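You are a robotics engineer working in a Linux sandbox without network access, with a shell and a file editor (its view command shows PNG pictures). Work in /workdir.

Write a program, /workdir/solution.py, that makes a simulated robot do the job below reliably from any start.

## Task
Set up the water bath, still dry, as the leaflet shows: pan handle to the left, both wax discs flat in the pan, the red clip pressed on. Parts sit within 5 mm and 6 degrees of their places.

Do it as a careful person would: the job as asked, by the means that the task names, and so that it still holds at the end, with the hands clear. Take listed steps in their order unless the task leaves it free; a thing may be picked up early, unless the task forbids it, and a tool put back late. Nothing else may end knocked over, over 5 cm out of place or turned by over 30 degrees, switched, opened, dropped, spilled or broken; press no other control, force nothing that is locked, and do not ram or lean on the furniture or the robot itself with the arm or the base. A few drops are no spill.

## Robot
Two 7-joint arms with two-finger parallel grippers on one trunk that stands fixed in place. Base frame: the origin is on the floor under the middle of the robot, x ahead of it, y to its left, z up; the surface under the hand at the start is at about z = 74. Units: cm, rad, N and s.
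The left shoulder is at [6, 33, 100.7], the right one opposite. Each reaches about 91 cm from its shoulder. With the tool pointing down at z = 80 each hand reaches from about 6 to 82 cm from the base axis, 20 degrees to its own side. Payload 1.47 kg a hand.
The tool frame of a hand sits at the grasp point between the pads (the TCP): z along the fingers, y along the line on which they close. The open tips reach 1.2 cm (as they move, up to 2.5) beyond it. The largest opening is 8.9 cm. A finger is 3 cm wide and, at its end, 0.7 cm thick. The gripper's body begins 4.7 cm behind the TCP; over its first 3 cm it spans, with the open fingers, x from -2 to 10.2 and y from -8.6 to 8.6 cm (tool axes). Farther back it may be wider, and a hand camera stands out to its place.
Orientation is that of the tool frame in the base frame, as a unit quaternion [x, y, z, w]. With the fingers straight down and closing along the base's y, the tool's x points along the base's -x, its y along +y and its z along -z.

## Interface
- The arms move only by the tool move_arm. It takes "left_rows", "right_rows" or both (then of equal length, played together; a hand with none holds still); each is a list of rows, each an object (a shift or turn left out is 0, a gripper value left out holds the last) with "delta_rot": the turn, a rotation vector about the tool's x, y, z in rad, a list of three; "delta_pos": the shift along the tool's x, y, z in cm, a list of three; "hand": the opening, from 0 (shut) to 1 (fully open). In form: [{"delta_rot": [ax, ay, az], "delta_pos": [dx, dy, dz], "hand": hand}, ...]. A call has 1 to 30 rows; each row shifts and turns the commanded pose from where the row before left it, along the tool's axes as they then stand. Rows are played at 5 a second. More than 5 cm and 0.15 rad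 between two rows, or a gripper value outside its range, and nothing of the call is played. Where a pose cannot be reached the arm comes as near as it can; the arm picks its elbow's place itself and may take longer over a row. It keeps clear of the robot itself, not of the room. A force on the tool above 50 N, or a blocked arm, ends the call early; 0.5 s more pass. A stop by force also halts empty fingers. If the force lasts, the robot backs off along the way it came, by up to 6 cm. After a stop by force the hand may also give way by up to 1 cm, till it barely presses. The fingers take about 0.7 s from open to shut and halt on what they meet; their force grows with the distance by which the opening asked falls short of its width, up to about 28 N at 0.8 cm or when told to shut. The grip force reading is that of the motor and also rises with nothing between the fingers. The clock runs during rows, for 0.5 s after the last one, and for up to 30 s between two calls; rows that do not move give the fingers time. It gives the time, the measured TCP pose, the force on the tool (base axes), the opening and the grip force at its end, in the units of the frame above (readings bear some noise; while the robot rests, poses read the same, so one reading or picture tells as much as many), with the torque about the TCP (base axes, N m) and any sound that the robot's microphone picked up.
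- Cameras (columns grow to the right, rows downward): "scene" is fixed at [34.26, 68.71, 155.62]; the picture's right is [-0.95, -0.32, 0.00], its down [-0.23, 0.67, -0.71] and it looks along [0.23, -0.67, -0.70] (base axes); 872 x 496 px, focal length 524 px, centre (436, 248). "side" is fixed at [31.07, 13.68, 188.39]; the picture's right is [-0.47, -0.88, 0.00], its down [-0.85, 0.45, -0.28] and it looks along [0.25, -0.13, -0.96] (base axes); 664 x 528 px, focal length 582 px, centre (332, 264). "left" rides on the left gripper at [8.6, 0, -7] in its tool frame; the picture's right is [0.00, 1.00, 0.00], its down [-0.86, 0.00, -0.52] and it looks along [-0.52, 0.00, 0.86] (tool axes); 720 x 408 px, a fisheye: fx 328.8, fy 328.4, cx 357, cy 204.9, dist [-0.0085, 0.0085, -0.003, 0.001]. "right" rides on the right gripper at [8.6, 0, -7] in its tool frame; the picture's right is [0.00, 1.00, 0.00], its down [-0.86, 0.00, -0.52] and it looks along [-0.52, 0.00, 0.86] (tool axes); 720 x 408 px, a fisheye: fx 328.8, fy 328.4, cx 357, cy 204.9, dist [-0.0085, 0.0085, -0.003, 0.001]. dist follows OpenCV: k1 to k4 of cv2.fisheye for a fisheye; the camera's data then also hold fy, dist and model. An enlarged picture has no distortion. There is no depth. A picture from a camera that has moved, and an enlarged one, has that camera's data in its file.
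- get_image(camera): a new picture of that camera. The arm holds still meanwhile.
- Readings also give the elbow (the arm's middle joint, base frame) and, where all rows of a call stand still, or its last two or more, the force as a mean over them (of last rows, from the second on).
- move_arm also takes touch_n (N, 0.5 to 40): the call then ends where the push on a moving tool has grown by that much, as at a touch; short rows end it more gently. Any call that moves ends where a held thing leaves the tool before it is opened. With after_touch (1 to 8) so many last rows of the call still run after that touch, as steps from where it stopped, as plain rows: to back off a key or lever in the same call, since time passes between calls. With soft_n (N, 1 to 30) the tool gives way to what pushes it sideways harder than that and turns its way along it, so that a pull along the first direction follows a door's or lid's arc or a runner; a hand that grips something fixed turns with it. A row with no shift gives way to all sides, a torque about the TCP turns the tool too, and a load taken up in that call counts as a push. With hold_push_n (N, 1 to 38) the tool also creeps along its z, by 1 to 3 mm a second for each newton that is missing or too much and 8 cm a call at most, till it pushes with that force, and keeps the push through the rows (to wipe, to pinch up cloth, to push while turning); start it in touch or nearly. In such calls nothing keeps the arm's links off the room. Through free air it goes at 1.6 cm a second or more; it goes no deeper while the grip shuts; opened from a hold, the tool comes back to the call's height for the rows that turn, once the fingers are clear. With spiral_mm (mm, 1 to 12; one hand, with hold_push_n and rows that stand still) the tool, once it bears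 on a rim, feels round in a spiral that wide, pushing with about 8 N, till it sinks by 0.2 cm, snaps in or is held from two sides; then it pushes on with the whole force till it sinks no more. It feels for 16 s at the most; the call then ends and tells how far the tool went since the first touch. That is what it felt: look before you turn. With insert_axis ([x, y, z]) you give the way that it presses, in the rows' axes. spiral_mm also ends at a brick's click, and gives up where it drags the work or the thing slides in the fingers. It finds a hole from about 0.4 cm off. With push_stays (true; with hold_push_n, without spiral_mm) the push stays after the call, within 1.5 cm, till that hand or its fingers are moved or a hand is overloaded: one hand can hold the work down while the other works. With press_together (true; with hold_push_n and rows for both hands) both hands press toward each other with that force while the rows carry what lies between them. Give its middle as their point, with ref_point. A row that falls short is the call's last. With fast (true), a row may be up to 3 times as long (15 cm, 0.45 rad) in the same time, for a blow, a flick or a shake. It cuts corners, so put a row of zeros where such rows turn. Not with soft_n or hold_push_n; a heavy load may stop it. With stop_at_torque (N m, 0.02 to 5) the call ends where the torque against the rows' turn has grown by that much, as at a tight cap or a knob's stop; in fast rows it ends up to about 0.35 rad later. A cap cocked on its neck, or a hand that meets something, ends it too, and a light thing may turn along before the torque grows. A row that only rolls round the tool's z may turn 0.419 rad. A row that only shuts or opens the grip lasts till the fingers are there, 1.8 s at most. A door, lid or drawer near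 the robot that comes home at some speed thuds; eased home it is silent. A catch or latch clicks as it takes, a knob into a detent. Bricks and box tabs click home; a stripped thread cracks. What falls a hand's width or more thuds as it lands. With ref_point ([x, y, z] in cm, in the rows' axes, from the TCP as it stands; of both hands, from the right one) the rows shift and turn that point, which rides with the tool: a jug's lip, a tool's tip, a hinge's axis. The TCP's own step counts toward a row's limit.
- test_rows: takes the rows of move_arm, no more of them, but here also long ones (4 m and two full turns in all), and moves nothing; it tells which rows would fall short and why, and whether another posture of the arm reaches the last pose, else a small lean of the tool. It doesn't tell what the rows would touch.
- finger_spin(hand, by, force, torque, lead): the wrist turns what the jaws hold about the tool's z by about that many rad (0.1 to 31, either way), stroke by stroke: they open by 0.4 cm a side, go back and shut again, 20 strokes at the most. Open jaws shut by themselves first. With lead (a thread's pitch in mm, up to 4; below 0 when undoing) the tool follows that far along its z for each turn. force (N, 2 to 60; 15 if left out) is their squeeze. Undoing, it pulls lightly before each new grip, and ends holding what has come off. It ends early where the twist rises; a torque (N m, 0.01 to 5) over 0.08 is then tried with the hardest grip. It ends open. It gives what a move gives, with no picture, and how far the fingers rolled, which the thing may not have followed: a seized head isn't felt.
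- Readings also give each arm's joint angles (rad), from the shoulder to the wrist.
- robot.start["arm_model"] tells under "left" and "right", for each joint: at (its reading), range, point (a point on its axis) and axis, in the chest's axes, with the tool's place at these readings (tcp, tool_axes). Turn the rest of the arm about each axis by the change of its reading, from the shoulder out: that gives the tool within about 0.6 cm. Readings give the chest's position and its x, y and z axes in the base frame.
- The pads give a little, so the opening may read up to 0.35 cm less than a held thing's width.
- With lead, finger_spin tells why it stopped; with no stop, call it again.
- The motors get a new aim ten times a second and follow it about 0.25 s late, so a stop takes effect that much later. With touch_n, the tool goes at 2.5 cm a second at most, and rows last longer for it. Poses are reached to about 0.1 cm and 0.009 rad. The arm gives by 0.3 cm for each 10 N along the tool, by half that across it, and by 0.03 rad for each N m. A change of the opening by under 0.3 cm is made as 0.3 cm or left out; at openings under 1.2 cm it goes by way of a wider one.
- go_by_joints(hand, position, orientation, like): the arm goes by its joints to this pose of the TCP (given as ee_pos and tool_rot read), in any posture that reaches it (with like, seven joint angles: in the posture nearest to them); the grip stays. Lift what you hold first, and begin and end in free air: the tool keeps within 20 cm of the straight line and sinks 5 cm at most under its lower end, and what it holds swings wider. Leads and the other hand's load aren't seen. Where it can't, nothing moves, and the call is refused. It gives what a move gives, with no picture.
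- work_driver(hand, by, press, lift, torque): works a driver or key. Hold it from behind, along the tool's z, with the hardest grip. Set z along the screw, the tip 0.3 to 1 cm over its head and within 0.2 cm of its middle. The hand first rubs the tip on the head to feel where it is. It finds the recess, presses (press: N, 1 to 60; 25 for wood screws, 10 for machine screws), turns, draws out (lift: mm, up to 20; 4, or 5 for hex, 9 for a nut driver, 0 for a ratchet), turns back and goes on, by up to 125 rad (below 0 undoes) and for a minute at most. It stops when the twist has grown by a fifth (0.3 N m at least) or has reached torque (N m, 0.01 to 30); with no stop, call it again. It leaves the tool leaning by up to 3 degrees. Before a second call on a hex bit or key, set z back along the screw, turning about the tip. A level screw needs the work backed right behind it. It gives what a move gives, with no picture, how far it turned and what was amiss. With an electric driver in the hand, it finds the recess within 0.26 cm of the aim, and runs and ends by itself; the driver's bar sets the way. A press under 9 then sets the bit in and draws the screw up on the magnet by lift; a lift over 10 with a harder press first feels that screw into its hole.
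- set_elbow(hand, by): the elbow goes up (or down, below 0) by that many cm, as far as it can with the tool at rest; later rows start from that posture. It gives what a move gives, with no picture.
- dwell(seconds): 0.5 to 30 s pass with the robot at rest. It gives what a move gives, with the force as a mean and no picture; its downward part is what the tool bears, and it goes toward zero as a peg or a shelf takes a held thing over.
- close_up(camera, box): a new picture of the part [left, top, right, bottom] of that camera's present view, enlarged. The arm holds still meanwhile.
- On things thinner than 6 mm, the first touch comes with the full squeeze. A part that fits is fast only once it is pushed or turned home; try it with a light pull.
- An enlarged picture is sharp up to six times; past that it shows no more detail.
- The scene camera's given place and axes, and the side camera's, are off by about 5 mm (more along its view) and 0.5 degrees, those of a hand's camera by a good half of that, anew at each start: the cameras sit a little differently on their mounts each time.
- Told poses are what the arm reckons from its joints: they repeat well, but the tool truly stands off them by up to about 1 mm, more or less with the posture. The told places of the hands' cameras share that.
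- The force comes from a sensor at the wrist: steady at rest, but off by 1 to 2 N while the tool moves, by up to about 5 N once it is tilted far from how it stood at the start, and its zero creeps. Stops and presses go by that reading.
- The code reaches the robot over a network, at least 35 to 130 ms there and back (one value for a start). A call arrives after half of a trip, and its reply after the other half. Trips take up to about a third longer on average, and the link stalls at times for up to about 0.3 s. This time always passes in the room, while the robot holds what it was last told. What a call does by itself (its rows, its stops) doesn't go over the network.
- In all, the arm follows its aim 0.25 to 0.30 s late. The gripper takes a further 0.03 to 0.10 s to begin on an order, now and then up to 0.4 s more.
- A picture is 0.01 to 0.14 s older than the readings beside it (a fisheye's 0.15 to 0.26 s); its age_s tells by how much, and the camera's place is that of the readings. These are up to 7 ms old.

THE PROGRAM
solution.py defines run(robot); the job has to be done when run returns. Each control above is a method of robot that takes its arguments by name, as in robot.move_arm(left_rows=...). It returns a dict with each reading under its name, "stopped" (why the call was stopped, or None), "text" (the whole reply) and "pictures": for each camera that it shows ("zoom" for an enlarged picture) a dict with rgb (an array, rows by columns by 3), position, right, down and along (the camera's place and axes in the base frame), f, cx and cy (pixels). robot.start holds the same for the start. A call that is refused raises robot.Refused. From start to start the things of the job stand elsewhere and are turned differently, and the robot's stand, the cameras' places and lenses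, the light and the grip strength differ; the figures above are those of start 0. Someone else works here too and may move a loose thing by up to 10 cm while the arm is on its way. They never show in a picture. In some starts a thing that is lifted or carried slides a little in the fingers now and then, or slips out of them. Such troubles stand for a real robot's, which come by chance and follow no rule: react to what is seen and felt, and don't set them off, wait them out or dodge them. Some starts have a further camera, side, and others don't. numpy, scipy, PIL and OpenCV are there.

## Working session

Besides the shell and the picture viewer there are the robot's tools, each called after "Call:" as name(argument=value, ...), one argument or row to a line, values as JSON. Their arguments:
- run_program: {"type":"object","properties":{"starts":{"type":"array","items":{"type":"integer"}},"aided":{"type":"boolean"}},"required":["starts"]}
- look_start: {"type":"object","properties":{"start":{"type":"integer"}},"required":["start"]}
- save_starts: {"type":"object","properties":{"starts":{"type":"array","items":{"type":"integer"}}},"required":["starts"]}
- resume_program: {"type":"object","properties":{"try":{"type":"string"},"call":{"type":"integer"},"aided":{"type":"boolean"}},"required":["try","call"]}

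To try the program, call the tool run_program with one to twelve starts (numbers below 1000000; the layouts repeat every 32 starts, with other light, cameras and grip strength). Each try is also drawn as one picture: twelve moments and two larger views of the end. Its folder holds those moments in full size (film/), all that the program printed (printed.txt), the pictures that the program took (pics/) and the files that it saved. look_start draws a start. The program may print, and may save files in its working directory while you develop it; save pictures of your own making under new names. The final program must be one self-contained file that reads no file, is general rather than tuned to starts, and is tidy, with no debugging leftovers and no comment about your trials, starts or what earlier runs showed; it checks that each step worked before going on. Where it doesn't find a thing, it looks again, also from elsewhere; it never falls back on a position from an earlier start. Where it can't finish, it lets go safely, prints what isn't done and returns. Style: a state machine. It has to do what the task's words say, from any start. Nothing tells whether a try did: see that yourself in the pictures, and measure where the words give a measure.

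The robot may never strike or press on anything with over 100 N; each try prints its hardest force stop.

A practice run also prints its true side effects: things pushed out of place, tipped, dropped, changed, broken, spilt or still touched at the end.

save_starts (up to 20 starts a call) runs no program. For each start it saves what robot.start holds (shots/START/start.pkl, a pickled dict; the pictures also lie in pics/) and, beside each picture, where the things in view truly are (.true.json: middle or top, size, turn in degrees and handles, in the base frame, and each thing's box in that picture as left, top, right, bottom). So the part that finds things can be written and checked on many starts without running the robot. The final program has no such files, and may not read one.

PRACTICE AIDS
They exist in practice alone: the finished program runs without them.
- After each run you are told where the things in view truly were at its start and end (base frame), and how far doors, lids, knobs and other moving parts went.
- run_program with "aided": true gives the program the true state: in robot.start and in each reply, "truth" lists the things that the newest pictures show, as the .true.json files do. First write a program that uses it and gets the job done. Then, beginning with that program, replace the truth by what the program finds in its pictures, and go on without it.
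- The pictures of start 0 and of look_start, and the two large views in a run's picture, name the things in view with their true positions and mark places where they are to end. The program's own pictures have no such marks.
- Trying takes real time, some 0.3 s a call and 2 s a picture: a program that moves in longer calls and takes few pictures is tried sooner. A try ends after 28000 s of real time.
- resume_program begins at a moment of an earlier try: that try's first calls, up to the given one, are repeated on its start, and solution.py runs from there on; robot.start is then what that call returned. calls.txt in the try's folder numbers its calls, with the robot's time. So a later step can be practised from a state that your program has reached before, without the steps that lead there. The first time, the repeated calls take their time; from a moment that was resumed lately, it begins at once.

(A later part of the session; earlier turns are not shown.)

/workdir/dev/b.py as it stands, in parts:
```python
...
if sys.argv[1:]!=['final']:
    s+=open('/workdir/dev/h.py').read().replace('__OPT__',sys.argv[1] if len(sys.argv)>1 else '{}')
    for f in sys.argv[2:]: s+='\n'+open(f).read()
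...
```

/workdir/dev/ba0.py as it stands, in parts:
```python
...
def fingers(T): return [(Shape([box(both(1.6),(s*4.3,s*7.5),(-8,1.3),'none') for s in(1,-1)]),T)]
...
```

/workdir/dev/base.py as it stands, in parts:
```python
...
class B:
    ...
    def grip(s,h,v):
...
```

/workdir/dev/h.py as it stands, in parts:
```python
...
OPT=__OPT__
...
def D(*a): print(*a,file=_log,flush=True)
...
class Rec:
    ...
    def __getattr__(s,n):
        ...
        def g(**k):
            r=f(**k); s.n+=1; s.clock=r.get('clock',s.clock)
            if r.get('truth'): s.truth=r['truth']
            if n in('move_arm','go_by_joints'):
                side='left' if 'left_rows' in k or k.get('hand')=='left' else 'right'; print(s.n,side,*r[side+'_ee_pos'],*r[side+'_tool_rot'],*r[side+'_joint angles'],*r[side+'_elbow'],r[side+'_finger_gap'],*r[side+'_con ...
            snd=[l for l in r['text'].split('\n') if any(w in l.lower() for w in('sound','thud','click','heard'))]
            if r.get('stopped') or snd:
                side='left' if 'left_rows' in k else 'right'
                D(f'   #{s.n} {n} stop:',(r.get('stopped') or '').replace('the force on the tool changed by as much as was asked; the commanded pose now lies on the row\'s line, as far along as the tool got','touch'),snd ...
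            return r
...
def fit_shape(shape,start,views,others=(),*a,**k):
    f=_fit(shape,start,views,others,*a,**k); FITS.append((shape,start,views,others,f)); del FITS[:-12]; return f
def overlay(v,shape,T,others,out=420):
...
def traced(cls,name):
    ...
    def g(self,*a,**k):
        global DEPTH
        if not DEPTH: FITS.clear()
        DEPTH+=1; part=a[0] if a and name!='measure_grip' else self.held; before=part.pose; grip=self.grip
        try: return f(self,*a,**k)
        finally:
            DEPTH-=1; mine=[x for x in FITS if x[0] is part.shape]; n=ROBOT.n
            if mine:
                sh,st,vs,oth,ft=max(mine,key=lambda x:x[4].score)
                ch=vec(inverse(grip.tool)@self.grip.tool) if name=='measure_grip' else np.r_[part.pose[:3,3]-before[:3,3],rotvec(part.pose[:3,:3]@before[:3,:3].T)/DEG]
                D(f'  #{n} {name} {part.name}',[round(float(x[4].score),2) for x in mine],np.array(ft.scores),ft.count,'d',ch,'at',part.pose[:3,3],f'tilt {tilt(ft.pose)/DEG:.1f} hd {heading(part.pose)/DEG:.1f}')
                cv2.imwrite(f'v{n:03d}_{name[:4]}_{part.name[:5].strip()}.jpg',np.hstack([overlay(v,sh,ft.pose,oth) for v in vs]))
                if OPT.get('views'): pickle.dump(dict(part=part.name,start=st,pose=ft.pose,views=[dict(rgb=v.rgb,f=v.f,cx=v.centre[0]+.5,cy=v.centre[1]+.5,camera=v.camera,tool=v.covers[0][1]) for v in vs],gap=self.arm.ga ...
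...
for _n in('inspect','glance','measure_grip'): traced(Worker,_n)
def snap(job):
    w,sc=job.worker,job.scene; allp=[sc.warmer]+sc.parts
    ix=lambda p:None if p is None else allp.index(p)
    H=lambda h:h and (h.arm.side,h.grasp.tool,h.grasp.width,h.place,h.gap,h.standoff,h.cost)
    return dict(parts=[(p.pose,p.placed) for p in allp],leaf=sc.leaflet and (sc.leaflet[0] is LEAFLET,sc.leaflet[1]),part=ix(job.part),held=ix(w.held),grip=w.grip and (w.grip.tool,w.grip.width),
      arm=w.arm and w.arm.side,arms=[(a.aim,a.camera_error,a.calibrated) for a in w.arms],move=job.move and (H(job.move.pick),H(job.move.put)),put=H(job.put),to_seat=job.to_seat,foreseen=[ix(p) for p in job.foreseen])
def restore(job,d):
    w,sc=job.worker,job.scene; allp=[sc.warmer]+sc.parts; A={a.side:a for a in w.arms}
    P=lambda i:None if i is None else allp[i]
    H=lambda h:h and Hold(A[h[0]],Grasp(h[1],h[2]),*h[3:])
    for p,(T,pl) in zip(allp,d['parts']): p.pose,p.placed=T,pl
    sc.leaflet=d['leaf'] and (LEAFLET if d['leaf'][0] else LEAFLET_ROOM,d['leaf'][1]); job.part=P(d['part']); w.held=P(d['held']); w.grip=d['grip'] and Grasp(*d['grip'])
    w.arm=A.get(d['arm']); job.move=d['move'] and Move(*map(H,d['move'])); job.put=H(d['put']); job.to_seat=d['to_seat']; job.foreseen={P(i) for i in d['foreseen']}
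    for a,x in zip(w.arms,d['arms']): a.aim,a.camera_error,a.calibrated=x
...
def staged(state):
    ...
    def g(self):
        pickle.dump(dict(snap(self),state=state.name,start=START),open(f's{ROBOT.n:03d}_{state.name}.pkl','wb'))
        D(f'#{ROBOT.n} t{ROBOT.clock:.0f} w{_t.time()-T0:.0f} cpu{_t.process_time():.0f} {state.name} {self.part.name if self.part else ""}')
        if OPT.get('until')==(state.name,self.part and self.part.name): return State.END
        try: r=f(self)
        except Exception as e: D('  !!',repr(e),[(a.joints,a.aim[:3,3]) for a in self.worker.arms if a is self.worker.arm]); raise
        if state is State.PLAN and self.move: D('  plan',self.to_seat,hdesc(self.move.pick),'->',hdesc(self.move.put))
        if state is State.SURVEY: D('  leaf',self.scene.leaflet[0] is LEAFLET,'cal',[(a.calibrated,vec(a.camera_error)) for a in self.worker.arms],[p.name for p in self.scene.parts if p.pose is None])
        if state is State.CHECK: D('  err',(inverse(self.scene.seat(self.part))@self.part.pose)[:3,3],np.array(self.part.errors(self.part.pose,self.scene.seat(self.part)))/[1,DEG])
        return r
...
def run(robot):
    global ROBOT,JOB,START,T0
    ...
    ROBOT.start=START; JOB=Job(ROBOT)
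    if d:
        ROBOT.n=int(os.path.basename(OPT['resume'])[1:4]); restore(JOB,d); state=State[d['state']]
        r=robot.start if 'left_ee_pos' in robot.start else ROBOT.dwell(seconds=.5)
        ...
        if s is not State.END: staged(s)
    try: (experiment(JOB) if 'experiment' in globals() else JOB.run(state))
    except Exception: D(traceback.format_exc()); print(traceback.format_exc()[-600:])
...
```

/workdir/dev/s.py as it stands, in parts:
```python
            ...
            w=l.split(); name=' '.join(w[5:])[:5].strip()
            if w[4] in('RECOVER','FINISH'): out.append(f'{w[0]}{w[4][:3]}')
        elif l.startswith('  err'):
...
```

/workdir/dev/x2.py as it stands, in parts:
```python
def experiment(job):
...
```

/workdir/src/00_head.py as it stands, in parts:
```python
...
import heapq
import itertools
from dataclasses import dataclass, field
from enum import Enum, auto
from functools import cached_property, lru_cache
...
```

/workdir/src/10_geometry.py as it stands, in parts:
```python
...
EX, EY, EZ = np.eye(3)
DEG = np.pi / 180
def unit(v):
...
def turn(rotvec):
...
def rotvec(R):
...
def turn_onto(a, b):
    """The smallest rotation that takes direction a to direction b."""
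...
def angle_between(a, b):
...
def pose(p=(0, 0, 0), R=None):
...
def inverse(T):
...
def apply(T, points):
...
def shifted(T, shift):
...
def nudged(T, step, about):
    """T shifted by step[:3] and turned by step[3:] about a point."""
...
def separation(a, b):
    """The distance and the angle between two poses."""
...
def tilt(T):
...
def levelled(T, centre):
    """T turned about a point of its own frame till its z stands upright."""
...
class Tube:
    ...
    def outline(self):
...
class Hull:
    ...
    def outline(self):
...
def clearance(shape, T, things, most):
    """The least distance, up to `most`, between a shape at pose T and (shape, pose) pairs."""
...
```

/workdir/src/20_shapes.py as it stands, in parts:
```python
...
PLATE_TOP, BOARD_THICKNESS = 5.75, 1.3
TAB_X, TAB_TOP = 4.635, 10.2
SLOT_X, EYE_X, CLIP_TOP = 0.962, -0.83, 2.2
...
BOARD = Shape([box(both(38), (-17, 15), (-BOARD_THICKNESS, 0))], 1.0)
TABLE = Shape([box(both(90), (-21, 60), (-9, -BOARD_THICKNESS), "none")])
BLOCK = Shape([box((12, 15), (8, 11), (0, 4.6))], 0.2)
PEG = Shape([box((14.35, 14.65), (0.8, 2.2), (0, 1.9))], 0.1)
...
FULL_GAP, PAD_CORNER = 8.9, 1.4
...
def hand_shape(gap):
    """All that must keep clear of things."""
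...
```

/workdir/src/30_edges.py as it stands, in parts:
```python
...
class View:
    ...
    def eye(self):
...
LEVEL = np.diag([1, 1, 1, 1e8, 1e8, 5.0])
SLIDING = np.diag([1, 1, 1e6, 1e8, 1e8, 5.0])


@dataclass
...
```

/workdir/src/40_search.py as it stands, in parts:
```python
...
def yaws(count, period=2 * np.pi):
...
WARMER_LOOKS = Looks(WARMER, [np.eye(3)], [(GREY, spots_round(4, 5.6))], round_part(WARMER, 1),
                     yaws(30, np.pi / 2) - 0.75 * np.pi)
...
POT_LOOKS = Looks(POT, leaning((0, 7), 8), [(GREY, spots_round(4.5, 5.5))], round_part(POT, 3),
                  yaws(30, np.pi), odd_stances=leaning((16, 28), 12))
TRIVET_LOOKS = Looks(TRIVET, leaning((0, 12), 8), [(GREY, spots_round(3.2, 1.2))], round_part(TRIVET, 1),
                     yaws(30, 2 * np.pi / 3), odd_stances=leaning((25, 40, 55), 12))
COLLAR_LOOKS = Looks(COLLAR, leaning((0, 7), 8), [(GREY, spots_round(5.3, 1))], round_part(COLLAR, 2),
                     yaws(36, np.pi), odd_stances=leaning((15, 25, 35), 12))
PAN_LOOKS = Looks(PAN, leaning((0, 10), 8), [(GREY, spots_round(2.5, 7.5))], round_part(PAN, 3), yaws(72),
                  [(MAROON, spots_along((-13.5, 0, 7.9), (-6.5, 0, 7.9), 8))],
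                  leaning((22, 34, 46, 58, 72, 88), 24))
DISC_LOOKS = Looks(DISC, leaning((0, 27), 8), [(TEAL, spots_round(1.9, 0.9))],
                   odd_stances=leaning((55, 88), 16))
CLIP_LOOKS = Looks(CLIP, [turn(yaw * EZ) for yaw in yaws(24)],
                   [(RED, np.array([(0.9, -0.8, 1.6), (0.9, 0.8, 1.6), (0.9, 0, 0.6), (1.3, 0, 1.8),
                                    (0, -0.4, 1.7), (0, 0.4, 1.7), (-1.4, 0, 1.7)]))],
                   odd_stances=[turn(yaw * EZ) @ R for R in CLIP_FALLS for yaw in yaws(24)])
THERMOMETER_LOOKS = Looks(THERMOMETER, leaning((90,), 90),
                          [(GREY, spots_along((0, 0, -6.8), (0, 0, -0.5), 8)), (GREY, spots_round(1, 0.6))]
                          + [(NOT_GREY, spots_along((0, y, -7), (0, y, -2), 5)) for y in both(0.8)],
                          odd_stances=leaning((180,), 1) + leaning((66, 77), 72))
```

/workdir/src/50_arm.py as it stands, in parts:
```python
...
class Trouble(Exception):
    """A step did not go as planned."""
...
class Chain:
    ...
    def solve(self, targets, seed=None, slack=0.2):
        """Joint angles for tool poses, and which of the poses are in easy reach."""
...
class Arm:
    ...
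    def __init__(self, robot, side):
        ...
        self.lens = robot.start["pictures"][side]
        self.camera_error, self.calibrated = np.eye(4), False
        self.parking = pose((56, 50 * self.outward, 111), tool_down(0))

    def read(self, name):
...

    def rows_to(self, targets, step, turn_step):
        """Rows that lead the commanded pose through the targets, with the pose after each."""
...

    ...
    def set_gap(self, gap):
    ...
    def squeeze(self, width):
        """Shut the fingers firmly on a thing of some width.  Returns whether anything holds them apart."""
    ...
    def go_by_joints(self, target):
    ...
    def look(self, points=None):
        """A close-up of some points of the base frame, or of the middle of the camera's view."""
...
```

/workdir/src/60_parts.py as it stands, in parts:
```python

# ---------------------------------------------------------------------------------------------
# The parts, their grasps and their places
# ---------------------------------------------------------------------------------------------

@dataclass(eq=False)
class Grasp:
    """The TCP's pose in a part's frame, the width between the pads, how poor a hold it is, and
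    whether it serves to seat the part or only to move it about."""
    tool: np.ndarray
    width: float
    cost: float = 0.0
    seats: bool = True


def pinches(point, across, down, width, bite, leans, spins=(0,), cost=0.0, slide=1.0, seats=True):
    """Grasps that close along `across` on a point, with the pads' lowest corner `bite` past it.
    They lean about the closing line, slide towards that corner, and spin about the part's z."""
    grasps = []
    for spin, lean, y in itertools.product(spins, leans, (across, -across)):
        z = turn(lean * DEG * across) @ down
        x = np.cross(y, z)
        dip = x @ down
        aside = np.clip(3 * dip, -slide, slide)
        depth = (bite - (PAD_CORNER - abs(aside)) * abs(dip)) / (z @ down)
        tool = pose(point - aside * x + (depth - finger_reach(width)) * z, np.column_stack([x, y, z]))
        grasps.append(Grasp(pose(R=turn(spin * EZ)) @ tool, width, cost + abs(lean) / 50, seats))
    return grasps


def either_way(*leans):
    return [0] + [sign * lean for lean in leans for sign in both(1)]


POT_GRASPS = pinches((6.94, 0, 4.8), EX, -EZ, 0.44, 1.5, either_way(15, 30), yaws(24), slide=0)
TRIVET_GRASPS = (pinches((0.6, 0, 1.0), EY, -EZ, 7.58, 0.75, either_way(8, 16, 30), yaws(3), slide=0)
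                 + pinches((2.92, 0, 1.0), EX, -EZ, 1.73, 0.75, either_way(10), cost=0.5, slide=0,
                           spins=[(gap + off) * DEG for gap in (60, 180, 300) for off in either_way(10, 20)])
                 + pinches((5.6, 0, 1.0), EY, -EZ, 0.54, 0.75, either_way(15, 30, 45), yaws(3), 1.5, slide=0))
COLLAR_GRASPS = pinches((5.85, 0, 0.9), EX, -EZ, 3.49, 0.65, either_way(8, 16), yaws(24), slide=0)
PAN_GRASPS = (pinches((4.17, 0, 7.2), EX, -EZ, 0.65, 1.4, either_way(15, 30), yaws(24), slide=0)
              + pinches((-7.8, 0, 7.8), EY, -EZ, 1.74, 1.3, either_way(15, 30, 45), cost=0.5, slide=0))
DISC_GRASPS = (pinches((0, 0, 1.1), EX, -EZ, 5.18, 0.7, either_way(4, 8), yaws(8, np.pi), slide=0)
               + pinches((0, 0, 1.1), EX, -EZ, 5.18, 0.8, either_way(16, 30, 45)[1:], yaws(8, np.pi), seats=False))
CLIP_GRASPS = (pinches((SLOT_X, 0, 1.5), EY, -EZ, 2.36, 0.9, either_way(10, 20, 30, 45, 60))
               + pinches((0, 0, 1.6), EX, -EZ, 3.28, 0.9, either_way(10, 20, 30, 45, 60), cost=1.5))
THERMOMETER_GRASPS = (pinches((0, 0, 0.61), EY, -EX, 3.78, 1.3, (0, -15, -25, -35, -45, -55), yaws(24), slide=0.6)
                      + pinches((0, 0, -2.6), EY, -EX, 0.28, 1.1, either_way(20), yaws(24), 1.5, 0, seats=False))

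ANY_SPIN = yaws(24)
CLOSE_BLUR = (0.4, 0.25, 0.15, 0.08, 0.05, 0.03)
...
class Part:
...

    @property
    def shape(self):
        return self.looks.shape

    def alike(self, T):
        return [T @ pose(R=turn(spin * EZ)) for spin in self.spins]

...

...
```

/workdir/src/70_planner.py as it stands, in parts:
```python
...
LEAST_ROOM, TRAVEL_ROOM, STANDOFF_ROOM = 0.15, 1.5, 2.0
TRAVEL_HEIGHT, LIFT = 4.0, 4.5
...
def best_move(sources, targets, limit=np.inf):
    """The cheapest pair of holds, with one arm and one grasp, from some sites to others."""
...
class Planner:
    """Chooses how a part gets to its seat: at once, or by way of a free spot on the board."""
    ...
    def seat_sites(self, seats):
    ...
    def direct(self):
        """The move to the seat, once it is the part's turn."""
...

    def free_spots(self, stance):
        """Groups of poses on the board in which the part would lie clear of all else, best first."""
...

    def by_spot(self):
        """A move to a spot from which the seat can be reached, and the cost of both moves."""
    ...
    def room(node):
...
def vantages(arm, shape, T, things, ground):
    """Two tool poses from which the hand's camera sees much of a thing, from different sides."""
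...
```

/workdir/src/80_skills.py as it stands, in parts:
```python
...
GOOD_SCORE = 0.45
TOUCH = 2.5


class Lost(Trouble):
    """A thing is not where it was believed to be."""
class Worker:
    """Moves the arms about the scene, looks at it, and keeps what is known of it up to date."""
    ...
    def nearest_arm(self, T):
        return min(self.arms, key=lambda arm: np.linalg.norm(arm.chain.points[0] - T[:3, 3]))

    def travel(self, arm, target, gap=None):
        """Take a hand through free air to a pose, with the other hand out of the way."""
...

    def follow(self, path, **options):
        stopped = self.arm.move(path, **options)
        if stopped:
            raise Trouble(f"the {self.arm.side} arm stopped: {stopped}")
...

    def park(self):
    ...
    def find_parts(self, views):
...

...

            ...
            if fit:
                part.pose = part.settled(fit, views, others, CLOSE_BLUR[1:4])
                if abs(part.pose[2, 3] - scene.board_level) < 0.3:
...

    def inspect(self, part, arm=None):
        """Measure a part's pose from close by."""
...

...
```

```bash
cd /workdir && cp -r src tmp/src_bak1 && python3 - <<'E'
def sub(f,a,b):
    s=open(f).read(); assert s.count(a)==1,(f,a,s.count(a)); open(f,'w').write(s.replace(a,b))
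f='src/60_parts.py'
s=open(f).read()
i=s.index('ANY_SPIN = yaws(24)')
s=s[:i].rstrip('\n')+'''
CLIP_PRESSES = pinches((SLOT_X, 0, CLIP_TOP), EY, -EZ, 0, -0.5, either_way(10, 20))

ANY_SPIN = yaws(24)
CLOSE_BLUR = (0.4, 0.25, 0.15, 0.08, 0.05, 0.03)


@dataclass(eq=False)
class Part:
    """A thing of the job.  Its seat lies at `offset` from its `base`, and `spins` are the turns
    about its axis that leave it as it is.  A part that `follows` is fitted to its base.

    On its way down it is clear of the rest `hover` above its seat, has `play` to the sides, and
    can no longer miss from `guided` above it.  It is let go at one of the heights `falls`."""
    name: str
    looks: Looks
    grasps: list = ()
    spins: tuple = (0.0,)
    base: "Part" = None
    offset: tuple = (0, 0, 0)
    follows: bool = False
    hover: float = 0.0
    play: tuple = (0.15, 0.15)
    guided: float = 0.45
    falls: tuple = (0.0,)
    pose: np.ndarray = None
    placed: bool = False
    picks: int = 0
    adjustments: int = 0

    @property
    def shape(self):
        return self.looks.shape

    def alike(self, T):
        return [T @ pose(R=turn(spin * EZ)) for spin in self.spins]

    def nearest_alike(self, T, other):
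        return min(self.alike(T), key=lambda same: separation(same, other)[1])

    def errors(self, place):
        """By what distance and angle the part misses a place."""
        distance, angle = separation(self.pose, self.nearest_alike(place, self.pose))
        if self.spins is ANY_SPIN:
            angle = angle_between(self.pose[:3, 2], place[:3, 2])
        return distance, angle

    def rests_on(self, other):
        return self.placed and self.base is not None and (self.base is other or self.base.rests_on(other))

    def fit(self, starts, views, others, hold=None):
        """The best fit to some views, searching narrowly and widely from each of some poses.
        A spin that does not show stays as it is in the first."""
        fits = [fit_shape(self.shape, start, views, others, CLOSE_BLUR[widest:], hold)
                for start in starts for widest in (3, 2, 0)]
        fit = max(fits, key=lambda fit: fit.score * fit.count ** 0.25)
        if self.spins is ANY_SPIN:
            R = starts[0][:3, :3]
            fit.pose = pose(fit.pose[:3, 3], turn_onto(R[:, 2], fit.pose[:3, 2]) @ R)
        return fit

    def settled(self, fit, views, others):
        """A fit, set level if the views bear that out as well."""
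        if tilt(fit.pose) < 12 * DEG:
            level = self.fit([levelled(fit.pose, self.shape.centre)], views, others, LEVEL)
            if level.score > fit.score - 0.04:
                return level
        return fit


class Scene:
    """What is known to stand where.  The parts are in the leaflet's order."""

    def __init__(self):
        self.warmer = Part("warmer", WARMER_LOOKS, placed=True)
        self.pot = Part("pot", POT_LOOKS, POT_GRASPS, yaws(2), self.warmer, (0, 0, PLATE_TOP), hover=2.0)
        self.trivet = Part("trivet", TRIVET_LOOKS, TRIVET_GRASPS, yaws(3), self.pot, (0, 0, 0.47),
                           hover=7.3, falls=(0, 0.3, 0.6, 1.2))
        self.collar = Part("collar", COLLAR_LOOKS, COLLAR_GRASPS, yaws(2), self.pot, (0, 0, 5.33), hover=2.5)
        self.pan = Part("pan", PAN_LOOKS, PAN_GRASPS, (0,), self.collar, (0, 0, -3.3), hover=6.2,
                        play=(0.25, 0.25))
        self.discs = [Part(f"{name} wax disc", DISC_LOOKS, DISC_GRASPS, ANY_SPIN, self.pan, (0, 0, z),
                           hover=3.0, falls=np.array([7.7, 8.2]) - z)
                      for name, z in (("lower", 0.35), ("upper", 1.95))]
        self.clip = Part("clip", CLIP_LOOKS, CLIP_GRASPS, (0,), self.pan, (TAB_X - SLOT_X, 0, 8.65),
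                         follows=True, hover=3.2, play=(0.025, 0.15), guided=1.1)
        self.thermometer = Part("thermometer", THERMOMETER_LOOKS, THERMOMETER_GRASPS, ANY_SPIN, self.clip,
                                (EYE_X, 0, 2.8), follows=True, hover=8.6, play=(0.3, 0.3), guided=4.0)
        self.parts = [self.pot, self.trivet, self.collar, self.pan, *self.discs, self.clip, self.thermometer]
        self.covers = {self.pot: self.collar, self.trivet: self.collar, self.discs[0]: self.discs[1],
                       self.clip: self.thermometer}
        self.leaflet = None

    @property
    def board_level(self):
        return 0.0 if self.warmer.pose is None else self.warmer.pose[2, 3]

    @property
    def table_level(self):
        return self.board_level - BOARD_THICKNESS

    def ground(self):
        return [(shape, self.warmer.pose) for shape in (BOARD, TABLE) if self.warmer.pose is not None]

    def fixtures(self):
        if self.warmer.pose is None:
            return []
        return [(shape, self.warmer.pose) for shape in (BLOCK, PEG)] + [self.leaflet] * bool(self.leaflet)

    def things(self, without=None):
        """All that stands on the ground, as (shape, pose) pairs."""
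        return self.fixtures() + [(part.shape, part.pose) for part in [self.warmer] + self.parts
                                  if part is not without and part.pose is not None]

    def before(self, part):
        return self.parts[:self.parts.index(part)]

    def after(self, part):
        return self.parts[self.parts.index(part) + 1:]

    def things_at_turn(self, part):
        """What will stand around when all parts before this one are in their places."""
        return (self.fixtures()
                + [(p.shape, p.pose if p.placed else self.seat(p)) for p in [self.warmer] + self.before(part)]
                + [(p.shape, p.pose) for p in self.after(part) if p.pose is not None])

    def in_turn(self, part):
        return all(earlier.placed for earlier in self.before(part))

    def in_sight(self):
        """The parts of the bath that no other covers."""
        return [part for part in self.parts if part.placed and not (part in self.covers and self.covers[part].placed)]

    def seat(self, part):
        """Where a part belongs.  Unless it follows its base, it is centred between that and the warmer."""
        base = part.base.pose if part.base.placed else self.seat(part.base)
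        if not part.follows:
            aside = (self.warmer.pose[:3, 3] - base[:3, 3]) * [0.5, 0.5, 0]
            base = pose(base[:3, 3] + aside, self.warmer.pose[:3, :3])
        return base @ pose(part.offset)

    def seated(self, part):
        """Whether a part lies in its seat, if perhaps a little shifted or turned."""
        seat = self.seat(part)
        distance, angle = part.errors(seat)
        return (abs(part.pose[2, 3] - seat[2, 3]) < 0.4 and tilt(part.pose) < (9 if part.follows else 4) * DEG
                and distance < (0.5 if part.follows else 1.8) and angle < 25 * DEG)

    def within(self, part, most_distance, most_angle):
        distance, angle = part.errors(self.seat(part))
        return distance < most_distance and angle < most_angle
'''
open(f,'w').write(s)
sub(f,'either_way(15, 30, 45), cost=0.5, slide=0))','either_way(15, 30, 45), cost=1.5, slide=0))')

f='src/50_arm.py'
sub(f,'''        self.camera_error, self.calibrated = np.eye(4), False
''','''        self.camera_error, self.calibrated = np.eye(4), False
        self.heard = ""
''')
sub(f,'''**options)
        return self.reading["stopped"]''','''**options)
        self.heard += str(self.reading.get("heard") or "")
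        return self.reading["stopped"]''')
sub(f,'''    def rows_to(self''','''    @property
    def push(self):
        """The force with which the tool bears down."""
        return self.read("contact_force")[2]

    def rows_to(self''')

f='src/70_planner.py'
sub(f,'''    def free_spots(self, stance):''','''    def hold_in_place(self):
        """A hold on the part that leaves it where it is, or None."""
        sites = self.sites([self.part.pose], self.now, 1.0)
        move = best_move(sites, sites)
        return move and move.pick

    def free_spots(self, stance):''')

f='src/80_skills.py'
s=open(f).read()
i=s.index('    def inspect(self, part, arm=None):')
s=s[:i]+'''    def inspect(self, part):
        """Measure a part's pose from close by."""
        arm, scene = self.nearest_arm(part.pose), self.scene
        others = scene.things(part)
        views = []
        for tool in vantages(arm, part.shape, part.pose, others, scene.ground()):
            self.travel(arm, tool, FULL_GAP)
            views.append(arm.look(part.outline(1.2)))
        fit = part.settled(part.fit([part.pose], views, others), views, others)
        if fit.score < GOOD_SCORE or np.nanmin(fit.scores) < GOOD_SCORE - 0.1:
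            raise Lost(f"the {part.name} is not where it was")
        part.pose = fit.pose

    def glance(self, part):
        """Follow a part at rest in one more view; returns how far it lay off."""
        fit = part.fit([part.pose], [self.arm.look(part.outline(1.2))], self.scene.things(part), SLIDING)
        if fit.score < GOOD_SCORE:
            raise Lost(f"the {part.name} is not where it was")
        moved, part.pose = separation(part.pose, fit.pose)[0], fit.pose
        return moved

    def measure_grip(self):
        """See how the held part sits in the fingers."""
        arm, part, in_tool = self.arm, self.held, inverse(self.grip.tool)
        part.pose = arm.tool @ in_tool
        view = arm.look(part.outline(1.15))
        tool = arm.seen_tool
        axes = np.kron(np.eye(2), tool[:3, :3])
        starts = [tool @ pose(slide * EZ, turn(swing * DEG * EY)) @ in_tool
                  for slide, swing in [(0, swing) for swing in either_way(6, 14, 25)] + [(0.4, 0)]]
        fit = part.fit(starts, [view], self.scene.things(part), axes @ IN_FINGERS @ axes.T)
        if fit.score < GOOD_SCORE:
            raise Trouble(f"the {part.name} is not seen in the fingers")
        part.pose, self.grip = fit.pose, Grasp(inverse(fit.pose) @ tool, self.grip.width)

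    # Handling

    def feel_towards(self, target, way, slow=0.8):
        """Move to a pose, slowly over the last stretch along `way`.  Returns whether a touch ended it."""
        stopped = None
        if (target[:3, 3] - self.arm.aim[:3, 3]) @ unit(way) > slow:
            stopped = self.arm.move([shifted(target, -slow * unit(way))], step=0.4, touch_n=TOUCH)
        return bool(stopped or self.arm.move([target], step=0.12, touch_n=TOUCH))

    def approach(self, part, hold, gap):
        """Bring a hand to its standoff.  Returns whether the part still lies as planned."""
        self.travel(hold.arm, shifted(hold.tool, hold.standoff), gap)
        return self.glance(part) < 0.5

    def grasp(self, part, hold):
        """From the standoff, close the fingers on a part."""
        arm, tool = hold.arm, part.pose @ hold.grasp.tool
        self.follow([shifted(tool, hold.standoff)])
        if self.feel_towards(tool, -hold.standoff) and separation(arm.tool, tool)[0] > 0.3:
            arm.move([shifted(tool, hold.standoff)])
            raise Lost(f"the fingers met something on their way to the {part.name}")
        if not arm.squeeze(hold.grasp.width) or abs(arm.gap - hold.grasp.width) > 0.45:
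            arm.set_gap(hold.gap)
            arm.move([shifted(tool, hold.standoff)])
            raise Lost(f"the fingers missed the {part.name}")
        self.held, self.grip = part, hold.grasp

    def lift(self, shift):
        start = self.arm.aim
        self.follow([shifted(start, up * EZ) for up in (0.2, 0.6)] + [shifted(start, shift)], step=1.2)

    def lower(self, hold, beyond):
        """Lower the held part till it touches, or is so far `beyond` the place of a hold.  Where
        it catches on the way, try next where the way in is then most likely to be."""
        arm, part, axes = self.arm, self.held, hold.place[:3, :2]
        doubt, steps = np.maximum(part.play, 0.1), np.linspace(-3, 3, 61)
        grid = np.stack(np.meshgrid(steps, steps, indexing="ij"), axis=-1)
        offsets, belief = grid * doubt, np.exp(-0.5 * np.sum(grid ** 2, axis=-1))
        reach = np.hypot(0.7 * np.array(part.play), 0.025) / (doubt * (steps[1] - steps[0]))
        for _ in range(int(5 * np.prod(doubt / part.play)) + 1):
            chance = ndimage.gaussian_filter(belief, reach, mode="constant")
            goal = shifted(hold.tool, axes @ offsets[np.unravel_index(chance.argmax(), chance.shape)])
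            over = shifted(goal, (arm.aim[2, 3] - goal[2, 3]) * EZ)
            stopped = arm.move([over, shifted(goal, -beyond * EZ)], step=0.13, touch_n=TOUCH)
            miss = arm.tool[:3, 3] - hold.tool[:3, 3]
            if stopped and not arm.squeeze(self.grip.width):
                raise Trouble(f"the {part.name} slipped out")
            if not stopped or miss[2] < part.guided:
                return
            belief *= 1 - 0.85 * np.exp(-0.5 * np.sum(((offsets - miss @ axes) / part.play) ** 2, axis=-1))
            arm.move([shifted(arm.aim, 0.35 * EZ)])
        self.lift(1.5 * EZ)
        raise Trouble(f"the {part.name} catches on its way down")

    def release(self, hold):
        """Open the fingers and draw them back."""
        arm, part = self.arm, self.held
        part.pose, self.held = arm.tool @ inverse(self.grip.tool), None
        arm.set_gap(hold.gap)
        self.follow([shifted(arm.aim, hold.standoff)], step=1.0)

    def push_home(self):
        """From a touch, bear down harder and harder till something snaps.  The arm's give to the
        sides is made up for, as it would tip the work.  Returns whether it snapped."""
        arm = self.arm
        touch, unloaded, zero, arm.heard = arm.tool, arm.aim, arm.push, ""
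        while "snap" not in arm.heard and arm.push - zero < MOST_PUSH and touch[2, 3] - arm.tool[2, 3] < 1.5:
            step = 0.8 * np.concatenate([touch[:3, 3] - arm.tool[:3, 3], rotvec(touch[:3, :3] @ arm.tool[:3, :3].T)])
            step[2] = -0.25
            if arm.move([nudged(arm.aim, step, arm.aim[:3, 3])]):
                break
        arm.move([unloaded], step=0.4)
        return "snap" in arm.heard

    def withdraw(self):
        """Rise from whatever the hand has come to, as far as there is room."""
        arm, things = self.arm, self.scene.things(self.held)
        hand, arm.aim = hand_shape(arm.gap), arm.tool
        least, top = min(LEAST_ROOM, clearance(hand, arm.aim, things, 1) - 0.1), arm.aim
        while top[2, 3] < min(arm.aim[2, 3] + 10, self.scene.board_level + 24):
            higher = shifted(top, EZ)
            if clearance(hand, higher, things, 1) < least or not arm.chain.solve([higher])[1][0]:
                break
            top = higher
        arm.move([top], step=1.0)

    def set_down(self, place=None):
        """Put the held part on the board, at best at a given place."""
        planner = Planner(self.scene, [self.arm], self.held, [self.grip])
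        stances = (self.held.looks.stances[0], (self.arm.tool @ inverse(self.grip.tool))[:3, :3])
        spots = (places for stance in stances for places in planner.free_spots(stance))
        for places in itertools.chain([] if place is None else [[place]], spots):
            raised = [shifted(T, up * EZ) for T in places for up in (0, 0.3, 0.7, 1.5, 3)]
            hold = planner.sites(raised, planner.now, LIFT)[0].hold(0)
            if hold:
                self.travel(self.arm, shifted(hold.tool, LIFT * EZ))
                self.feel_towards(shifted(hold.tool, -3.5 * EZ), -EZ, 4.5)
                self.release(hold)
                return
        raise Trouble(f"there is no place to set the {self.held.name} down")

    def free_hand(self):
        """Get the hand that was at work empty and clear."""
        arm, part = self.arm, self.held
        if arm is None:
            return
        if part:
            part.pose = arm.tool @ inverse(self.grip.tool)
            if not arm.squeeze(self.grip.width):
                self.held = None
            elif part.placed:
                arm.set_gap(self.grip.width + 0.7)
                self.held = None
        self.withdraw()
        if self.held:
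            self.set_down()

    def let_go(self):
        """Lower what the hand holds till it touches, and open."""
        arm = self.arm
        self.feel_towards(shifted(arm.aim, (self.scene.table_level - arm.aim[2, 3]) * EZ), -EZ)
        arm.set_gap(self.grip.width + 1.0)
        self.held.pose, self.held = arm.tool @ inverse(self.grip.tool), None
        self.withdraw()
'''
open(f,'w').write(s)
sub(f,'TOUCH = 2.5\n','TOUCH, MOST_PUSH = 2.5, 45.0\n')
sub(f,'''        return min(self.arms, key=lambda arm: np.linalg.norm(arm.chain.points[0] - T[:3, 3]))''',
'''        """The arm to work at a pose with; the one at work is favoured."""
        return min(self.arms, key=lambda arm: np.linalg.norm(arm.chain.points[0] - T[:3, 3]) - 10 * (arm is self.arm))''')
sub(f,'part.pose = part.settled(fit, views, others, CLOSE_BLUR[1:4])','part.pose = part.settled(fit, views, others).pose')
sub('src/30_edges.py','''SLIDING = np.diag([1, 1, 1e6, 1e8, 1e8, 5.0])
''','''SLIDING = np.diag([1, 1, 1e6, 1e8, 1e8, 5.0])
IN_FINGERS = np.diag([1, 100, 1, 300, 5, 300.0])
''')
sub('src/60_parts.py','''    def alike(self, T):''','''    def outline(self, scale):
        return apply(self.pose, self.shape.centre + scale * (self.shape.outline - self.shape.centre))

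    def alike(self, T):''')

open('src/90_job.py','w').write('''

# ---------------------------------------------------------------------------------------------
# The job
# ---------------------------------------------------------------------------------------------

WANTED, ALLOWED = (0.25, 2.5 * DEG), (0.5, 6 * DEG)
MOST_PICKS, MOST_ADJUSTMENTS, MOST_TROUBLES = 9, 3, 20


class State(Enum):
    START = auto()
    SURVEY = auto()
    CHOOSE = auto()
    CHECK = auto()
    PLAN = auto()
    PICK = auto()
    SET_DOWN = auto()
    CARRY = auto()
    PLACE = auto()
    PRESS = auto()
    ADJUST = auto()
    REVIEW = auto()
    RECOVER = auto()
    FINISH = auto()
    END = auto()


class Job:
    """The state machine.  Each state is a method that returns the next state."""

    def __init__(self, robot):
        self.robot, self.worker = robot, Worker(robot)
        self.scene = self.worker.scene
        self.part = self.move = self.put = None
        self.to_seat = self.snapped = self.reviewed = False
        self.foreseen = set()
        self.troubles = 0

    def run(self, state=State.START):
        while state is not State.END:
            try:
                state = getattr(self, state.name.lower())()
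            except (Trouble, self.robot.Refused) as trouble:
                print(f"{state.name.lower()}: {trouble}")
                if state in (State.PICK, State.CARRY, State.PLACE):
                    self.move.pick.grasp.cost += 0.7
                self.troubles += 1
                state = State.RECOVER if self.troubles < MOST_TROUBLES else State.FINISH

    def planner(self, part, grasps=None):
        return Planner(self.scene, self.worker.arms, part, grasps)

    def start(self):
        for arm in self.worker.arms:
            arm.go_by_joints(arm.parking)
        return State.SURVEY

    def survey(self):
        scene, first = self.scene, self.scene.warmer.pose is None
        self.worker.survey(thorough=not first)
        if scene.warmer.pose is None:
            raise Trouble("the warmer is not in sight")
        if first:
            self.worker.inspect(scene.warmer)
        return State.REVIEW

    def choose(self):
        """Put right what sits a little off.  Else take the leaflet's next part, unless a later
        one has to be moved out of a spot that will be too tight by its turn."""
        scene = self.scene
        for self.part in scene.in_sight():
            if not (self.part.follows or scene.within(self.part, *WANTED) or self.part.adjustments >= MOST_ADJUSTMENTS):
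                return State.ADJUST
        waiting = [part for part in scene.parts if not part.placed]
        if not waiting:
            return State.FINISH if self.reviewed else State.REVIEW
        self.part = waiting[0]
        if self.part.pose is None:
            raise Lost(f"the {self.part.name} is not in sight")
        for later in waiting[1:]:
            if later.pose is not None and later not in self.foreseen and later.shape.radius < 5:
                self.foreseen.add(later)
                if self.planner(later).direct() is None:
                    self.part = later
                    break
        return State.CHECK

    def check(self):
        """See from close by whether the part is in its seat."""
        scene, part = self.scene, self.part
        self.worker.inspect(part)
        part.placed = scene.in_turn(part) and scene.seated(part)
        if part.placed and part is scene.clip and not self.snapped:
            part.placed = False
            return State.PRESS
        return State.CHOOSE if part.placed else State.PLAN

    def plan(self):
        scene, part = self.scene, self.part
        if part.picks >= MOST_PICKS:
            return State.FINISH
        planner = self.planner(part)
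        self.move = planner.direct()
        if self.move and not scene.in_turn(part):
            return State.CHOOSE
        self.to_seat = self.move is not None
        self.move = self.move or planner.by_spot()[0]
        if self.move is None:
            if scene.in_turn(part):
                raise Trouble(f"the {part.name} cannot be grasped where it lies")
            return State.CHOOSE
        return State.PICK

    def pick(self):
        worker, part, hold = self.worker, self.part, self.move.pick
        if not worker.approach(part, hold, hold.gap):
            return State.CHECK
        part.picks, part.adjustments, self.reviewed = part.picks + 1, 0, False
        worker.grasp(part, hold)
        worker.lift(hold.standoff)
        worker.measure_grip()
        self.put = self.move.put
        return State.CARRY if self.to_seat else State.SET_DOWN

    def set_down(self):
        self.worker.set_down(self.put.place)
        return State.CHOOSE

    def plan_put(self):
        """The hold that seats the part as it now sits in the fingers, at best turned as planned."""
        worker, part = self.worker, self.part
        planner = Planner(self.scene, [worker.arm], part, [worker.grip])
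        for site in planner.seat_sites([part.nearest_alike(self.scene.seat(part), self.put.place)]) + planner.seats:
            if site.hold(0):
                return site.hold(0)
        raise Trouble(f"the {part.name} sits badly in the fingers")

    def carry(self):
        """Bring the part over its seat, till the camera sees it there."""
        worker, part = self.worker, self.part
        self.put = self.plan_put()
        worker.travel(worker.arm, shifted(self.put.tool, part.hover * EZ))
        for _ in range(4):
            worker.measure_grip()
            worker.glance(part.base)
            self.put = self.plan_put()
            above = shifted(self.put.tool, part.hover * EZ)
            distance, angle = separation(worker.arm.aim, above)
            if distance < 1.0 and angle < 8 * DEG:
                worker.follow([above], step=0.5, turn_step=0.05)
            else:
                worker.travel(worker.arm, above)
            if distance < 0.3 and angle < 2 * DEG:
                return State.PLACE
        raise Trouble(f"the {part.name} does not stay put in the fingers")

    def place(self):
        worker, part, seat = self.worker, self.part, self.scene.seat(self.part)
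        falls = self.put.place[2, 3] > seat[2, 3] + 0.1
        worker.lower(self.put, 0 if falls else 0.5)
        worker.release(self.put)
        part.pose = shifted(part.pose, (seat[2, 3] - part.pose[2, 3]) * EZ)
        return State.CHECK

    def press(self):
        """Press the clip home with the shut fingertips."""
        worker, clip = self.worker, self.part
        hold = self.planner(clip, CLIP_PRESSES).hold_in_place()
        if hold is None:
            raise Trouble("the clip cannot be reached to press it")
        worker.travel(hold.arm, shifted(hold.tool, hold.standoff), 0)
        worker.follow([hold.tool], step=0.5)
        self.snapped = worker.feel_towards(shifted(hold.tool, -1.2 * EZ), -EZ, 1.5) and worker.push_home()
        self.reviewed = False
        worker.follow([shifted(hold.tool, hold.standoff)], step=1.0)
        if not self.snapped:
            raise Trouble("the clip did not snap on")
        worker.travel(hold.arm, hold.arm.aim, FULL_GAP)
        clip.placed = True
        return State.REVIEW

    def adjust(self):
        """Slide a seated part, with all that it carries, the last bit to its place."""
        worker, scene, part = self.worker, self.scene, self.part
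        hold = self.planner(part).hold_in_place()
        part.adjustments += 1 if hold else MOST_ADJUSTMENTS
        if hold is None:
            return State.CHOOSE
        self.reviewed = False
        if worker.approach(part, hold, hold.gap):
            worker.grasp(part, hold)
            before = part.pose
            goal = part.nearest_alike(scene.seat(part), before) @ hold.grasp.tool
            goal[2, 3] = worker.arm.aim[2, 3]
            worker.arm.move([shifted(worker.arm.aim, 0.15 * EZ), shifted(goal, 0.15 * EZ), goal],
                            step=0.1, turn_step=0.02, touch_n=4 * TOUCH)
            worker.release(hold)
            for other in scene.parts:
                if other.rests_on(part):
                    other.pose = part.pose @ inverse(before) @ other.pose
        return State.REVIEW

    def review(self):
        """Look over what has been built."""
        for part in self.scene.in_sight():
            part.placed = False
            self.worker.inspect(part)
            part.placed = self.scene.seated(part)
        self.reviewed = True
        return State.CHOOSE

    def recover(self):
        self.worker.free_hand()
        self.foreseen.clear()
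        return State.SURVEY

    def finish(self):
        """Leave both hands empty and clear, and tell what is not done."""
        worker, scene = self.worker, self.scene
        with suppress(Trouble, self.robot.Refused):
            worker.free_hand()
        with suppress(Trouble, self.robot.Refused):
            if worker.held:
                worker.let_go()
            worker.park()
        faults = [f"the {part.name} is not {'within its tolerance' if part.placed else 'in place'}"
                  for part in scene.parts if not (part.placed and scene.within(part, *ALLOWED))]
        print("Not done: " + "; ".join(faults) if faults else "The water bath is set up.")
        return State.END


def run(robot):
    Job(robot).run()
''')
sub('src/00_head.py','import itertools\n','import itertools\nfrom contextlib import suppress\n')

f='dev/h.py'
sub(f,"if any(w in l.lower() for w in('sound','thud','click','heard'))","if l.startswith('heard')")
sub(f,"to_seat=job.to_seat,","to_seat=job.to_seat,snapped=job.snapped,")
sub(f,"job.to_seat=d['to_seat'];","job.to_seat=d['to_seat']; job.snapped=d.get('snapped',False);")
sub(f,"[round(float(x[4].score),2) for x in mine],","round(float(ft.score),2),")
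sub(f,"del FITS[:-12]","del FITS[:-40]")
sub(f,"max(mine,key=lambda x:x[4].score)","max(mine,key=lambda x:x[4].score*x[4].count**.25)")
sub(f,"if state is State.CHECK: D('  err',(inverse(self.scene.seat(self.part))@self.part.pose)[:3,3],np.array(self.part.errors(self.part.pose,self.scene.seat(self.part)))/[1,DEG])",
"""if state is State.CHECK and r is not State.PLAN: D('  err',(inverse(self.scene.seat(self.part))@self.part.pose)[:3,3],np.array(self.part.errors(self.scene.seat(self.part)))/[1,DEG])
        if state is State.FINISH: D('  * FINAL',*[f"{p.name[:3]}:{p.errors(self.scene.seat(p))[0]:.2f}/{p.errors(self.scene.seat(p))[1]/DEG:.1f}" if p.placed else p.name[:3]+':NO' for p in self.scene.parts])""")
sub(f,"def snap(job):","""_fp=Worker.find_parts
def find_parts(self,views):
    before=snap(JOB); r=_fp(self,views)
    if not r: pickle.dump(dict(views=[dict(rgb=v.rgb,f=v.f,cx=v.centre[0]+.5,cy=v.centre[1]+.5,camera=v.camera,tool=v.covers[0][1]) for v in views],gap=FULL_GAP,scene=before,start=START),open(f'survey{ROBOT.n:03d}.pkl','wb'))
    return r
Worker.find_parts=find_parts
def snap(job):""")
sub(f,"ROBOT.n=int(os.path.basename(OPT['resume'])[1:4]); restore(JOB,d); state=State[d['state']]","ROBOT.n=int(os.path.basename(OPT['resume'])[1:].split('_')[0]); restore(JOB,d); state=State[OPT.get('state',d['state'])]")
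sub(f,"    try: (experiment(JOB)","    if 'setup' in globals(): setup(JOB)\n    try: (experiment(JOB)")
sub('dev/s.py',"if w[4] in('RECOVER','FINISH')","if w[4] in('RECOVER','ADJUST')")
E
python3 dev/b.py "{'resume':'/workdir/runs/017_start5/s383_PRESS.pkl','state':'PLACE','views':1,'set':{'MOST_TROUBLES':2}}"
```

```text
(no output)
```

Call:
resume_program(
  try="017_start5",
  call=383,
)

```text
start 5: the program ran to its end; ended at 1000 s after 174 calls; force stops 0; side effects: none; picture: runs/025_start5/film.png
truly, at the start (base frame, cm): enamel pot middle [74.2, 39.9, 78.3], turned 16.0 degrees; trivet middle [46.6, 29.1, 76.1], turned -133.0 degrees; steam collar middle [69.0, -30.9, 76.7], turned -111.0 degrees; melting pan middle [52.5, -22.2, 80.4], turned -90.0 degrees; wax disc middle [51.3, 15.3, 76.1], turned -179.0 degrees; wax disc middle [72.2, 16.8, 76.1], turned -158.0 degrees; dial thermometer middle [63.5, 16.6, 77.2], turned 155.0 degrees; thermometer clip middle [54.8, -9.2, 76.4], turned -159.0 degrees; wax warmer middle [62.4, 3.0, 78.2], turned -90.0 degrees
truly, at the end (base frame, cm): enamel pot middle [63.1, 3.0, 84.1], turned 90.0 degrees; steam collar middle [63.1, 3.0, 87.8], turned -90.0 degrees; melting pan middle [62.8, 7.7, 88.2], turned -88.0 degrees; wax disc middle [62.8, 2.8, 85.9], turned 41.0 degrees; dial thermometer middle [62.3, 22.8, 77.2], turned -180.0 degrees; thermometer clip middle [63.1, -0.8, 92.8], turned -88.0 degrees
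carry: the clip is not where it was
carry: the clip is not where it was
Not done: the thermometer is not in place
```

```bash
cd /workdir && cut -c1-200 runs/025_start5/dev.txt | tail -60; cat runs/025_start5/printed.txt
```

```text
#383 t0 w0 cpu0 PLACE clip
   #384 move_arm stop: stopped in row 17 (left hand): touch [] [-0.5 -0.5  0.5]
   #387 move_arm stop: stopped in row 19 (left hand): touch [] [-0.5 -0.4  0.9]
#390 t719 w18 cpu0 CHECK clip
  #397 inspect clip 0.89 [0.85 0.91] 354 d [ 0.03 -0.1   0.11 -2.99  1.3   0.  ] at [63.09 -0.89 91.91] tilt 3.2 hd -89.0
  err [0.04 0.02 0.11] [0.12 3.21]
#397 t727 w24 cpu1 PRESS clip
   #400 move_arm stop: stopped in row 7 (left hand): touch [] [-0.5 -0.4  0.4]
   #416 move_arm stop: stopped in row 1 (left hand): the arm was blocked; the commanded pose is now the measured one ['heard: snap'] [-1.6 -0.2  2.6]
#419 t750 w64 cpu1 REVIEW clip
  #425 inspect collar 0.85 [0.87 0.83] 312 d [-0.    0.09  0.03  0.    0.    0.62] at [63.14  2.93 86.41] tilt 0.4 hd 90.0
  #432 inspect pan 0.69 [0.73 0.66] 734 d [ 0.08  0.01 -0.   -0.   -0.    0.64] at [63.07  2.83 83.14] tilt 0.4 hd -88.4
  #438 inspect upper wax disc 0.84 [0.82 0.87] 229 d [ 0.07 -0.01  0.09 -0.    0.   -0.  ] at [62.95  2.75 85.19] tilt 0.0 hd 30.3
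  #444 inspect clip 0.87 [0.87 0.87] 442 d [ 0.08  0.02 -0.11  3.07 -0.93  0.99] at [63.17 -0.87 91.8 ] tilt 0.0 hd -88.1
#444 t784 w89 cpu4 CHOOSE clip
#444 t784 w89 cpu4 CHECK thermometer
  #450 inspect thermometer 0.79 [0.79 0.8 ] 324 d [ 0.05  0.06  0.11  0.76 -0.35 -0.03] at [64.64 19.59 77.26] tilt 90.1 hd -25.3
#450 t797 w98 cpu5 PLAN thermometer
  plan True l w3.78 g5.4 c0.2 sl35 at[65.07 20.37 78.7 ] cam67 -> l w3.78 g4.5 c0.7 sl55 at[63.46  1.37 95.49] cam-103
#450 t797 w98 cpu5 PICK thermometer
  #453 glance thermometer 0.81 [0.81] 110 d [-0.07 -0.02  0.    0.   -0.    0.02] at [64.57 19.57 77.26] tilt 90.1 hd -25.3
  #460 measure_grip thermometer 0.85 [0.85] 56 d [-0.06  0.    0.23  0.01 -0.22  0.01] at [66.3  22.61 82.16] tilt 89.9 hd -24.1
#460 t812 w110 cpu6 CARRY thermometer
  #465 measure_grip thermometer 0.97 [0.97] 55 d [-0.01 -0.    0.01 -0.02 -0.18 -0.02] at [ 63.19  -0.17 103.1 ] tilt 0.3 hd -118.1
  #467 glance clip 0.0 [] 0 d [0. 0. 0. 0. 0. 0.] at [63.17 -0.87 91.8 ] tilt 0.0 hd -88.1
  !! Lost('the clip is not where it was') [(array([ 0.07,  0.6 ,  0.21,  1.28,  0.86,  1.36, -1.79]), array([ 63.42,   1.21, 103.91]))]
#467 t827 w125 cpu6 RECOVER thermometer
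   #473 move_arm stop: stopped in row 11 (left hand): touch [] [-0.1 -0.7 -0.1]
#475 t848 w146 cpu7 SURVEY thermometer
  leaf True cal [(np.True_, array([-0.15, -0.21, -0.24,  0.21, -0.  ,  0.31])), (np.True_, array([ 0.12,  0.11,  0.3 ,  0.02, -0.05, -0.37]))] []
#494 t876 w180 cpu23 REVIEW thermometer
  #502 inspect collar 0.84 [0.86 0.82] 326 d [-0.05 -0.04 -0.04 -0.   -0.    0.04] at [63.09  2.89 86.37] tilt 0.3 hd 90.0
  #510 inspect pan 0.71 [0.68 0.73] 707 d [-0.05 -0.04 -0.05  0.   -0.   -0.03] at [63.02  2.78 83.09] tilt 2.8 hd -88.4
  #516 inspect upper wax disc 0.8 [0.81 0.78] 248 d [-0.08 -0.04 -0.01  0.   -0.   -0.  ] at [62.88  2.72 85.18] tilt 0.8 hd 30.3
  #522 inspect clip 0.84 [0.83 0.86] 419 d [-0.01  0.    0.    0.   -0.    0.02] at [63.16 -0.87 91.8 ] tilt 0.2 hd -88.0
#522 t925 w211 cpu26 CHOOSE thermometer
#522 t925 w211 cpu26 ADJUST upper wax disc
#522 t925 w213 cpu27 CHOOSE upper wax disc
#522 t925 w213 cpu27 CHECK thermometer
  #531 inspect thermometer 0.78 [0.79 0.77] 336 d [ 0.03 -0.    0.14 -0.87  0.01 -0.08] at [62.18 25.96 77.25] tilt 90.8 hd -153.6
#531 t944 w224 cpu28 PLAN thermometer
  plan True l w3.78 g5.4 c0.2 sl36 at[62.24 26.87 78.68] cam90 -> l w3.78 g4.5 c0.7 sl55 at[63.45  1.37 95.49] cam-103
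#531 t944 w225 cpu28 PICK thermometer
  #534 glance thermometer 0.78 [0.78] 111 d [-0.02 -0.04  0.    0.   -0.   -0.08] at [62.17 25.92 77.25] tilt 90.8 hd -153.7
  #541 measure_grip thermometer 0.94 [0.94] 58 d [-0.07  0.   -0.15  0.08 -1.41  0.11] at [62.36 29.32 81.98] tilt 89.6 hd 166.4
#541 t960 w236 cpu29 CARRY thermometer
  #546 measure_grip thermometer 0.97 [0.97] 56 d [ 0.    0.   -0.01  0.06 -0.34  0.08] at [ 63.13  -0.03 103.34] tilt 0.7 hd -103.0
  #548 glance clip 0.0 [] 0 d [0. 0. 0. 0. 0. 0.] at [63.16 -0.87 91.8 ] tilt 0.0 hd -88.0
  !! Lost('the clip is not where it was') [(array([-0.  ,  0.61,  0.32,  1.27,  0.78,  1.34, -1.74]), array([ 63.49,   1.52, 104.12]))]
#548 t974 w250 cpu30 FINISH thermometer
   #554 move_arm stop: stopped in row 10 (left hand): touch [] [-0.3 -1.1  0.5]
  * FINAL pot:0.13/2.5 tri:0.18/0.0 col:0.05/0.1 pan:0.15/1.7 low:0.28/0.0 upp:0.26/0.0 cli:0.07/0.4 the:NO
end #557 t1000 w271
carry: the clip is not where it was
carry: the clip is not where it was
Not done: the thermometer is not in place
```

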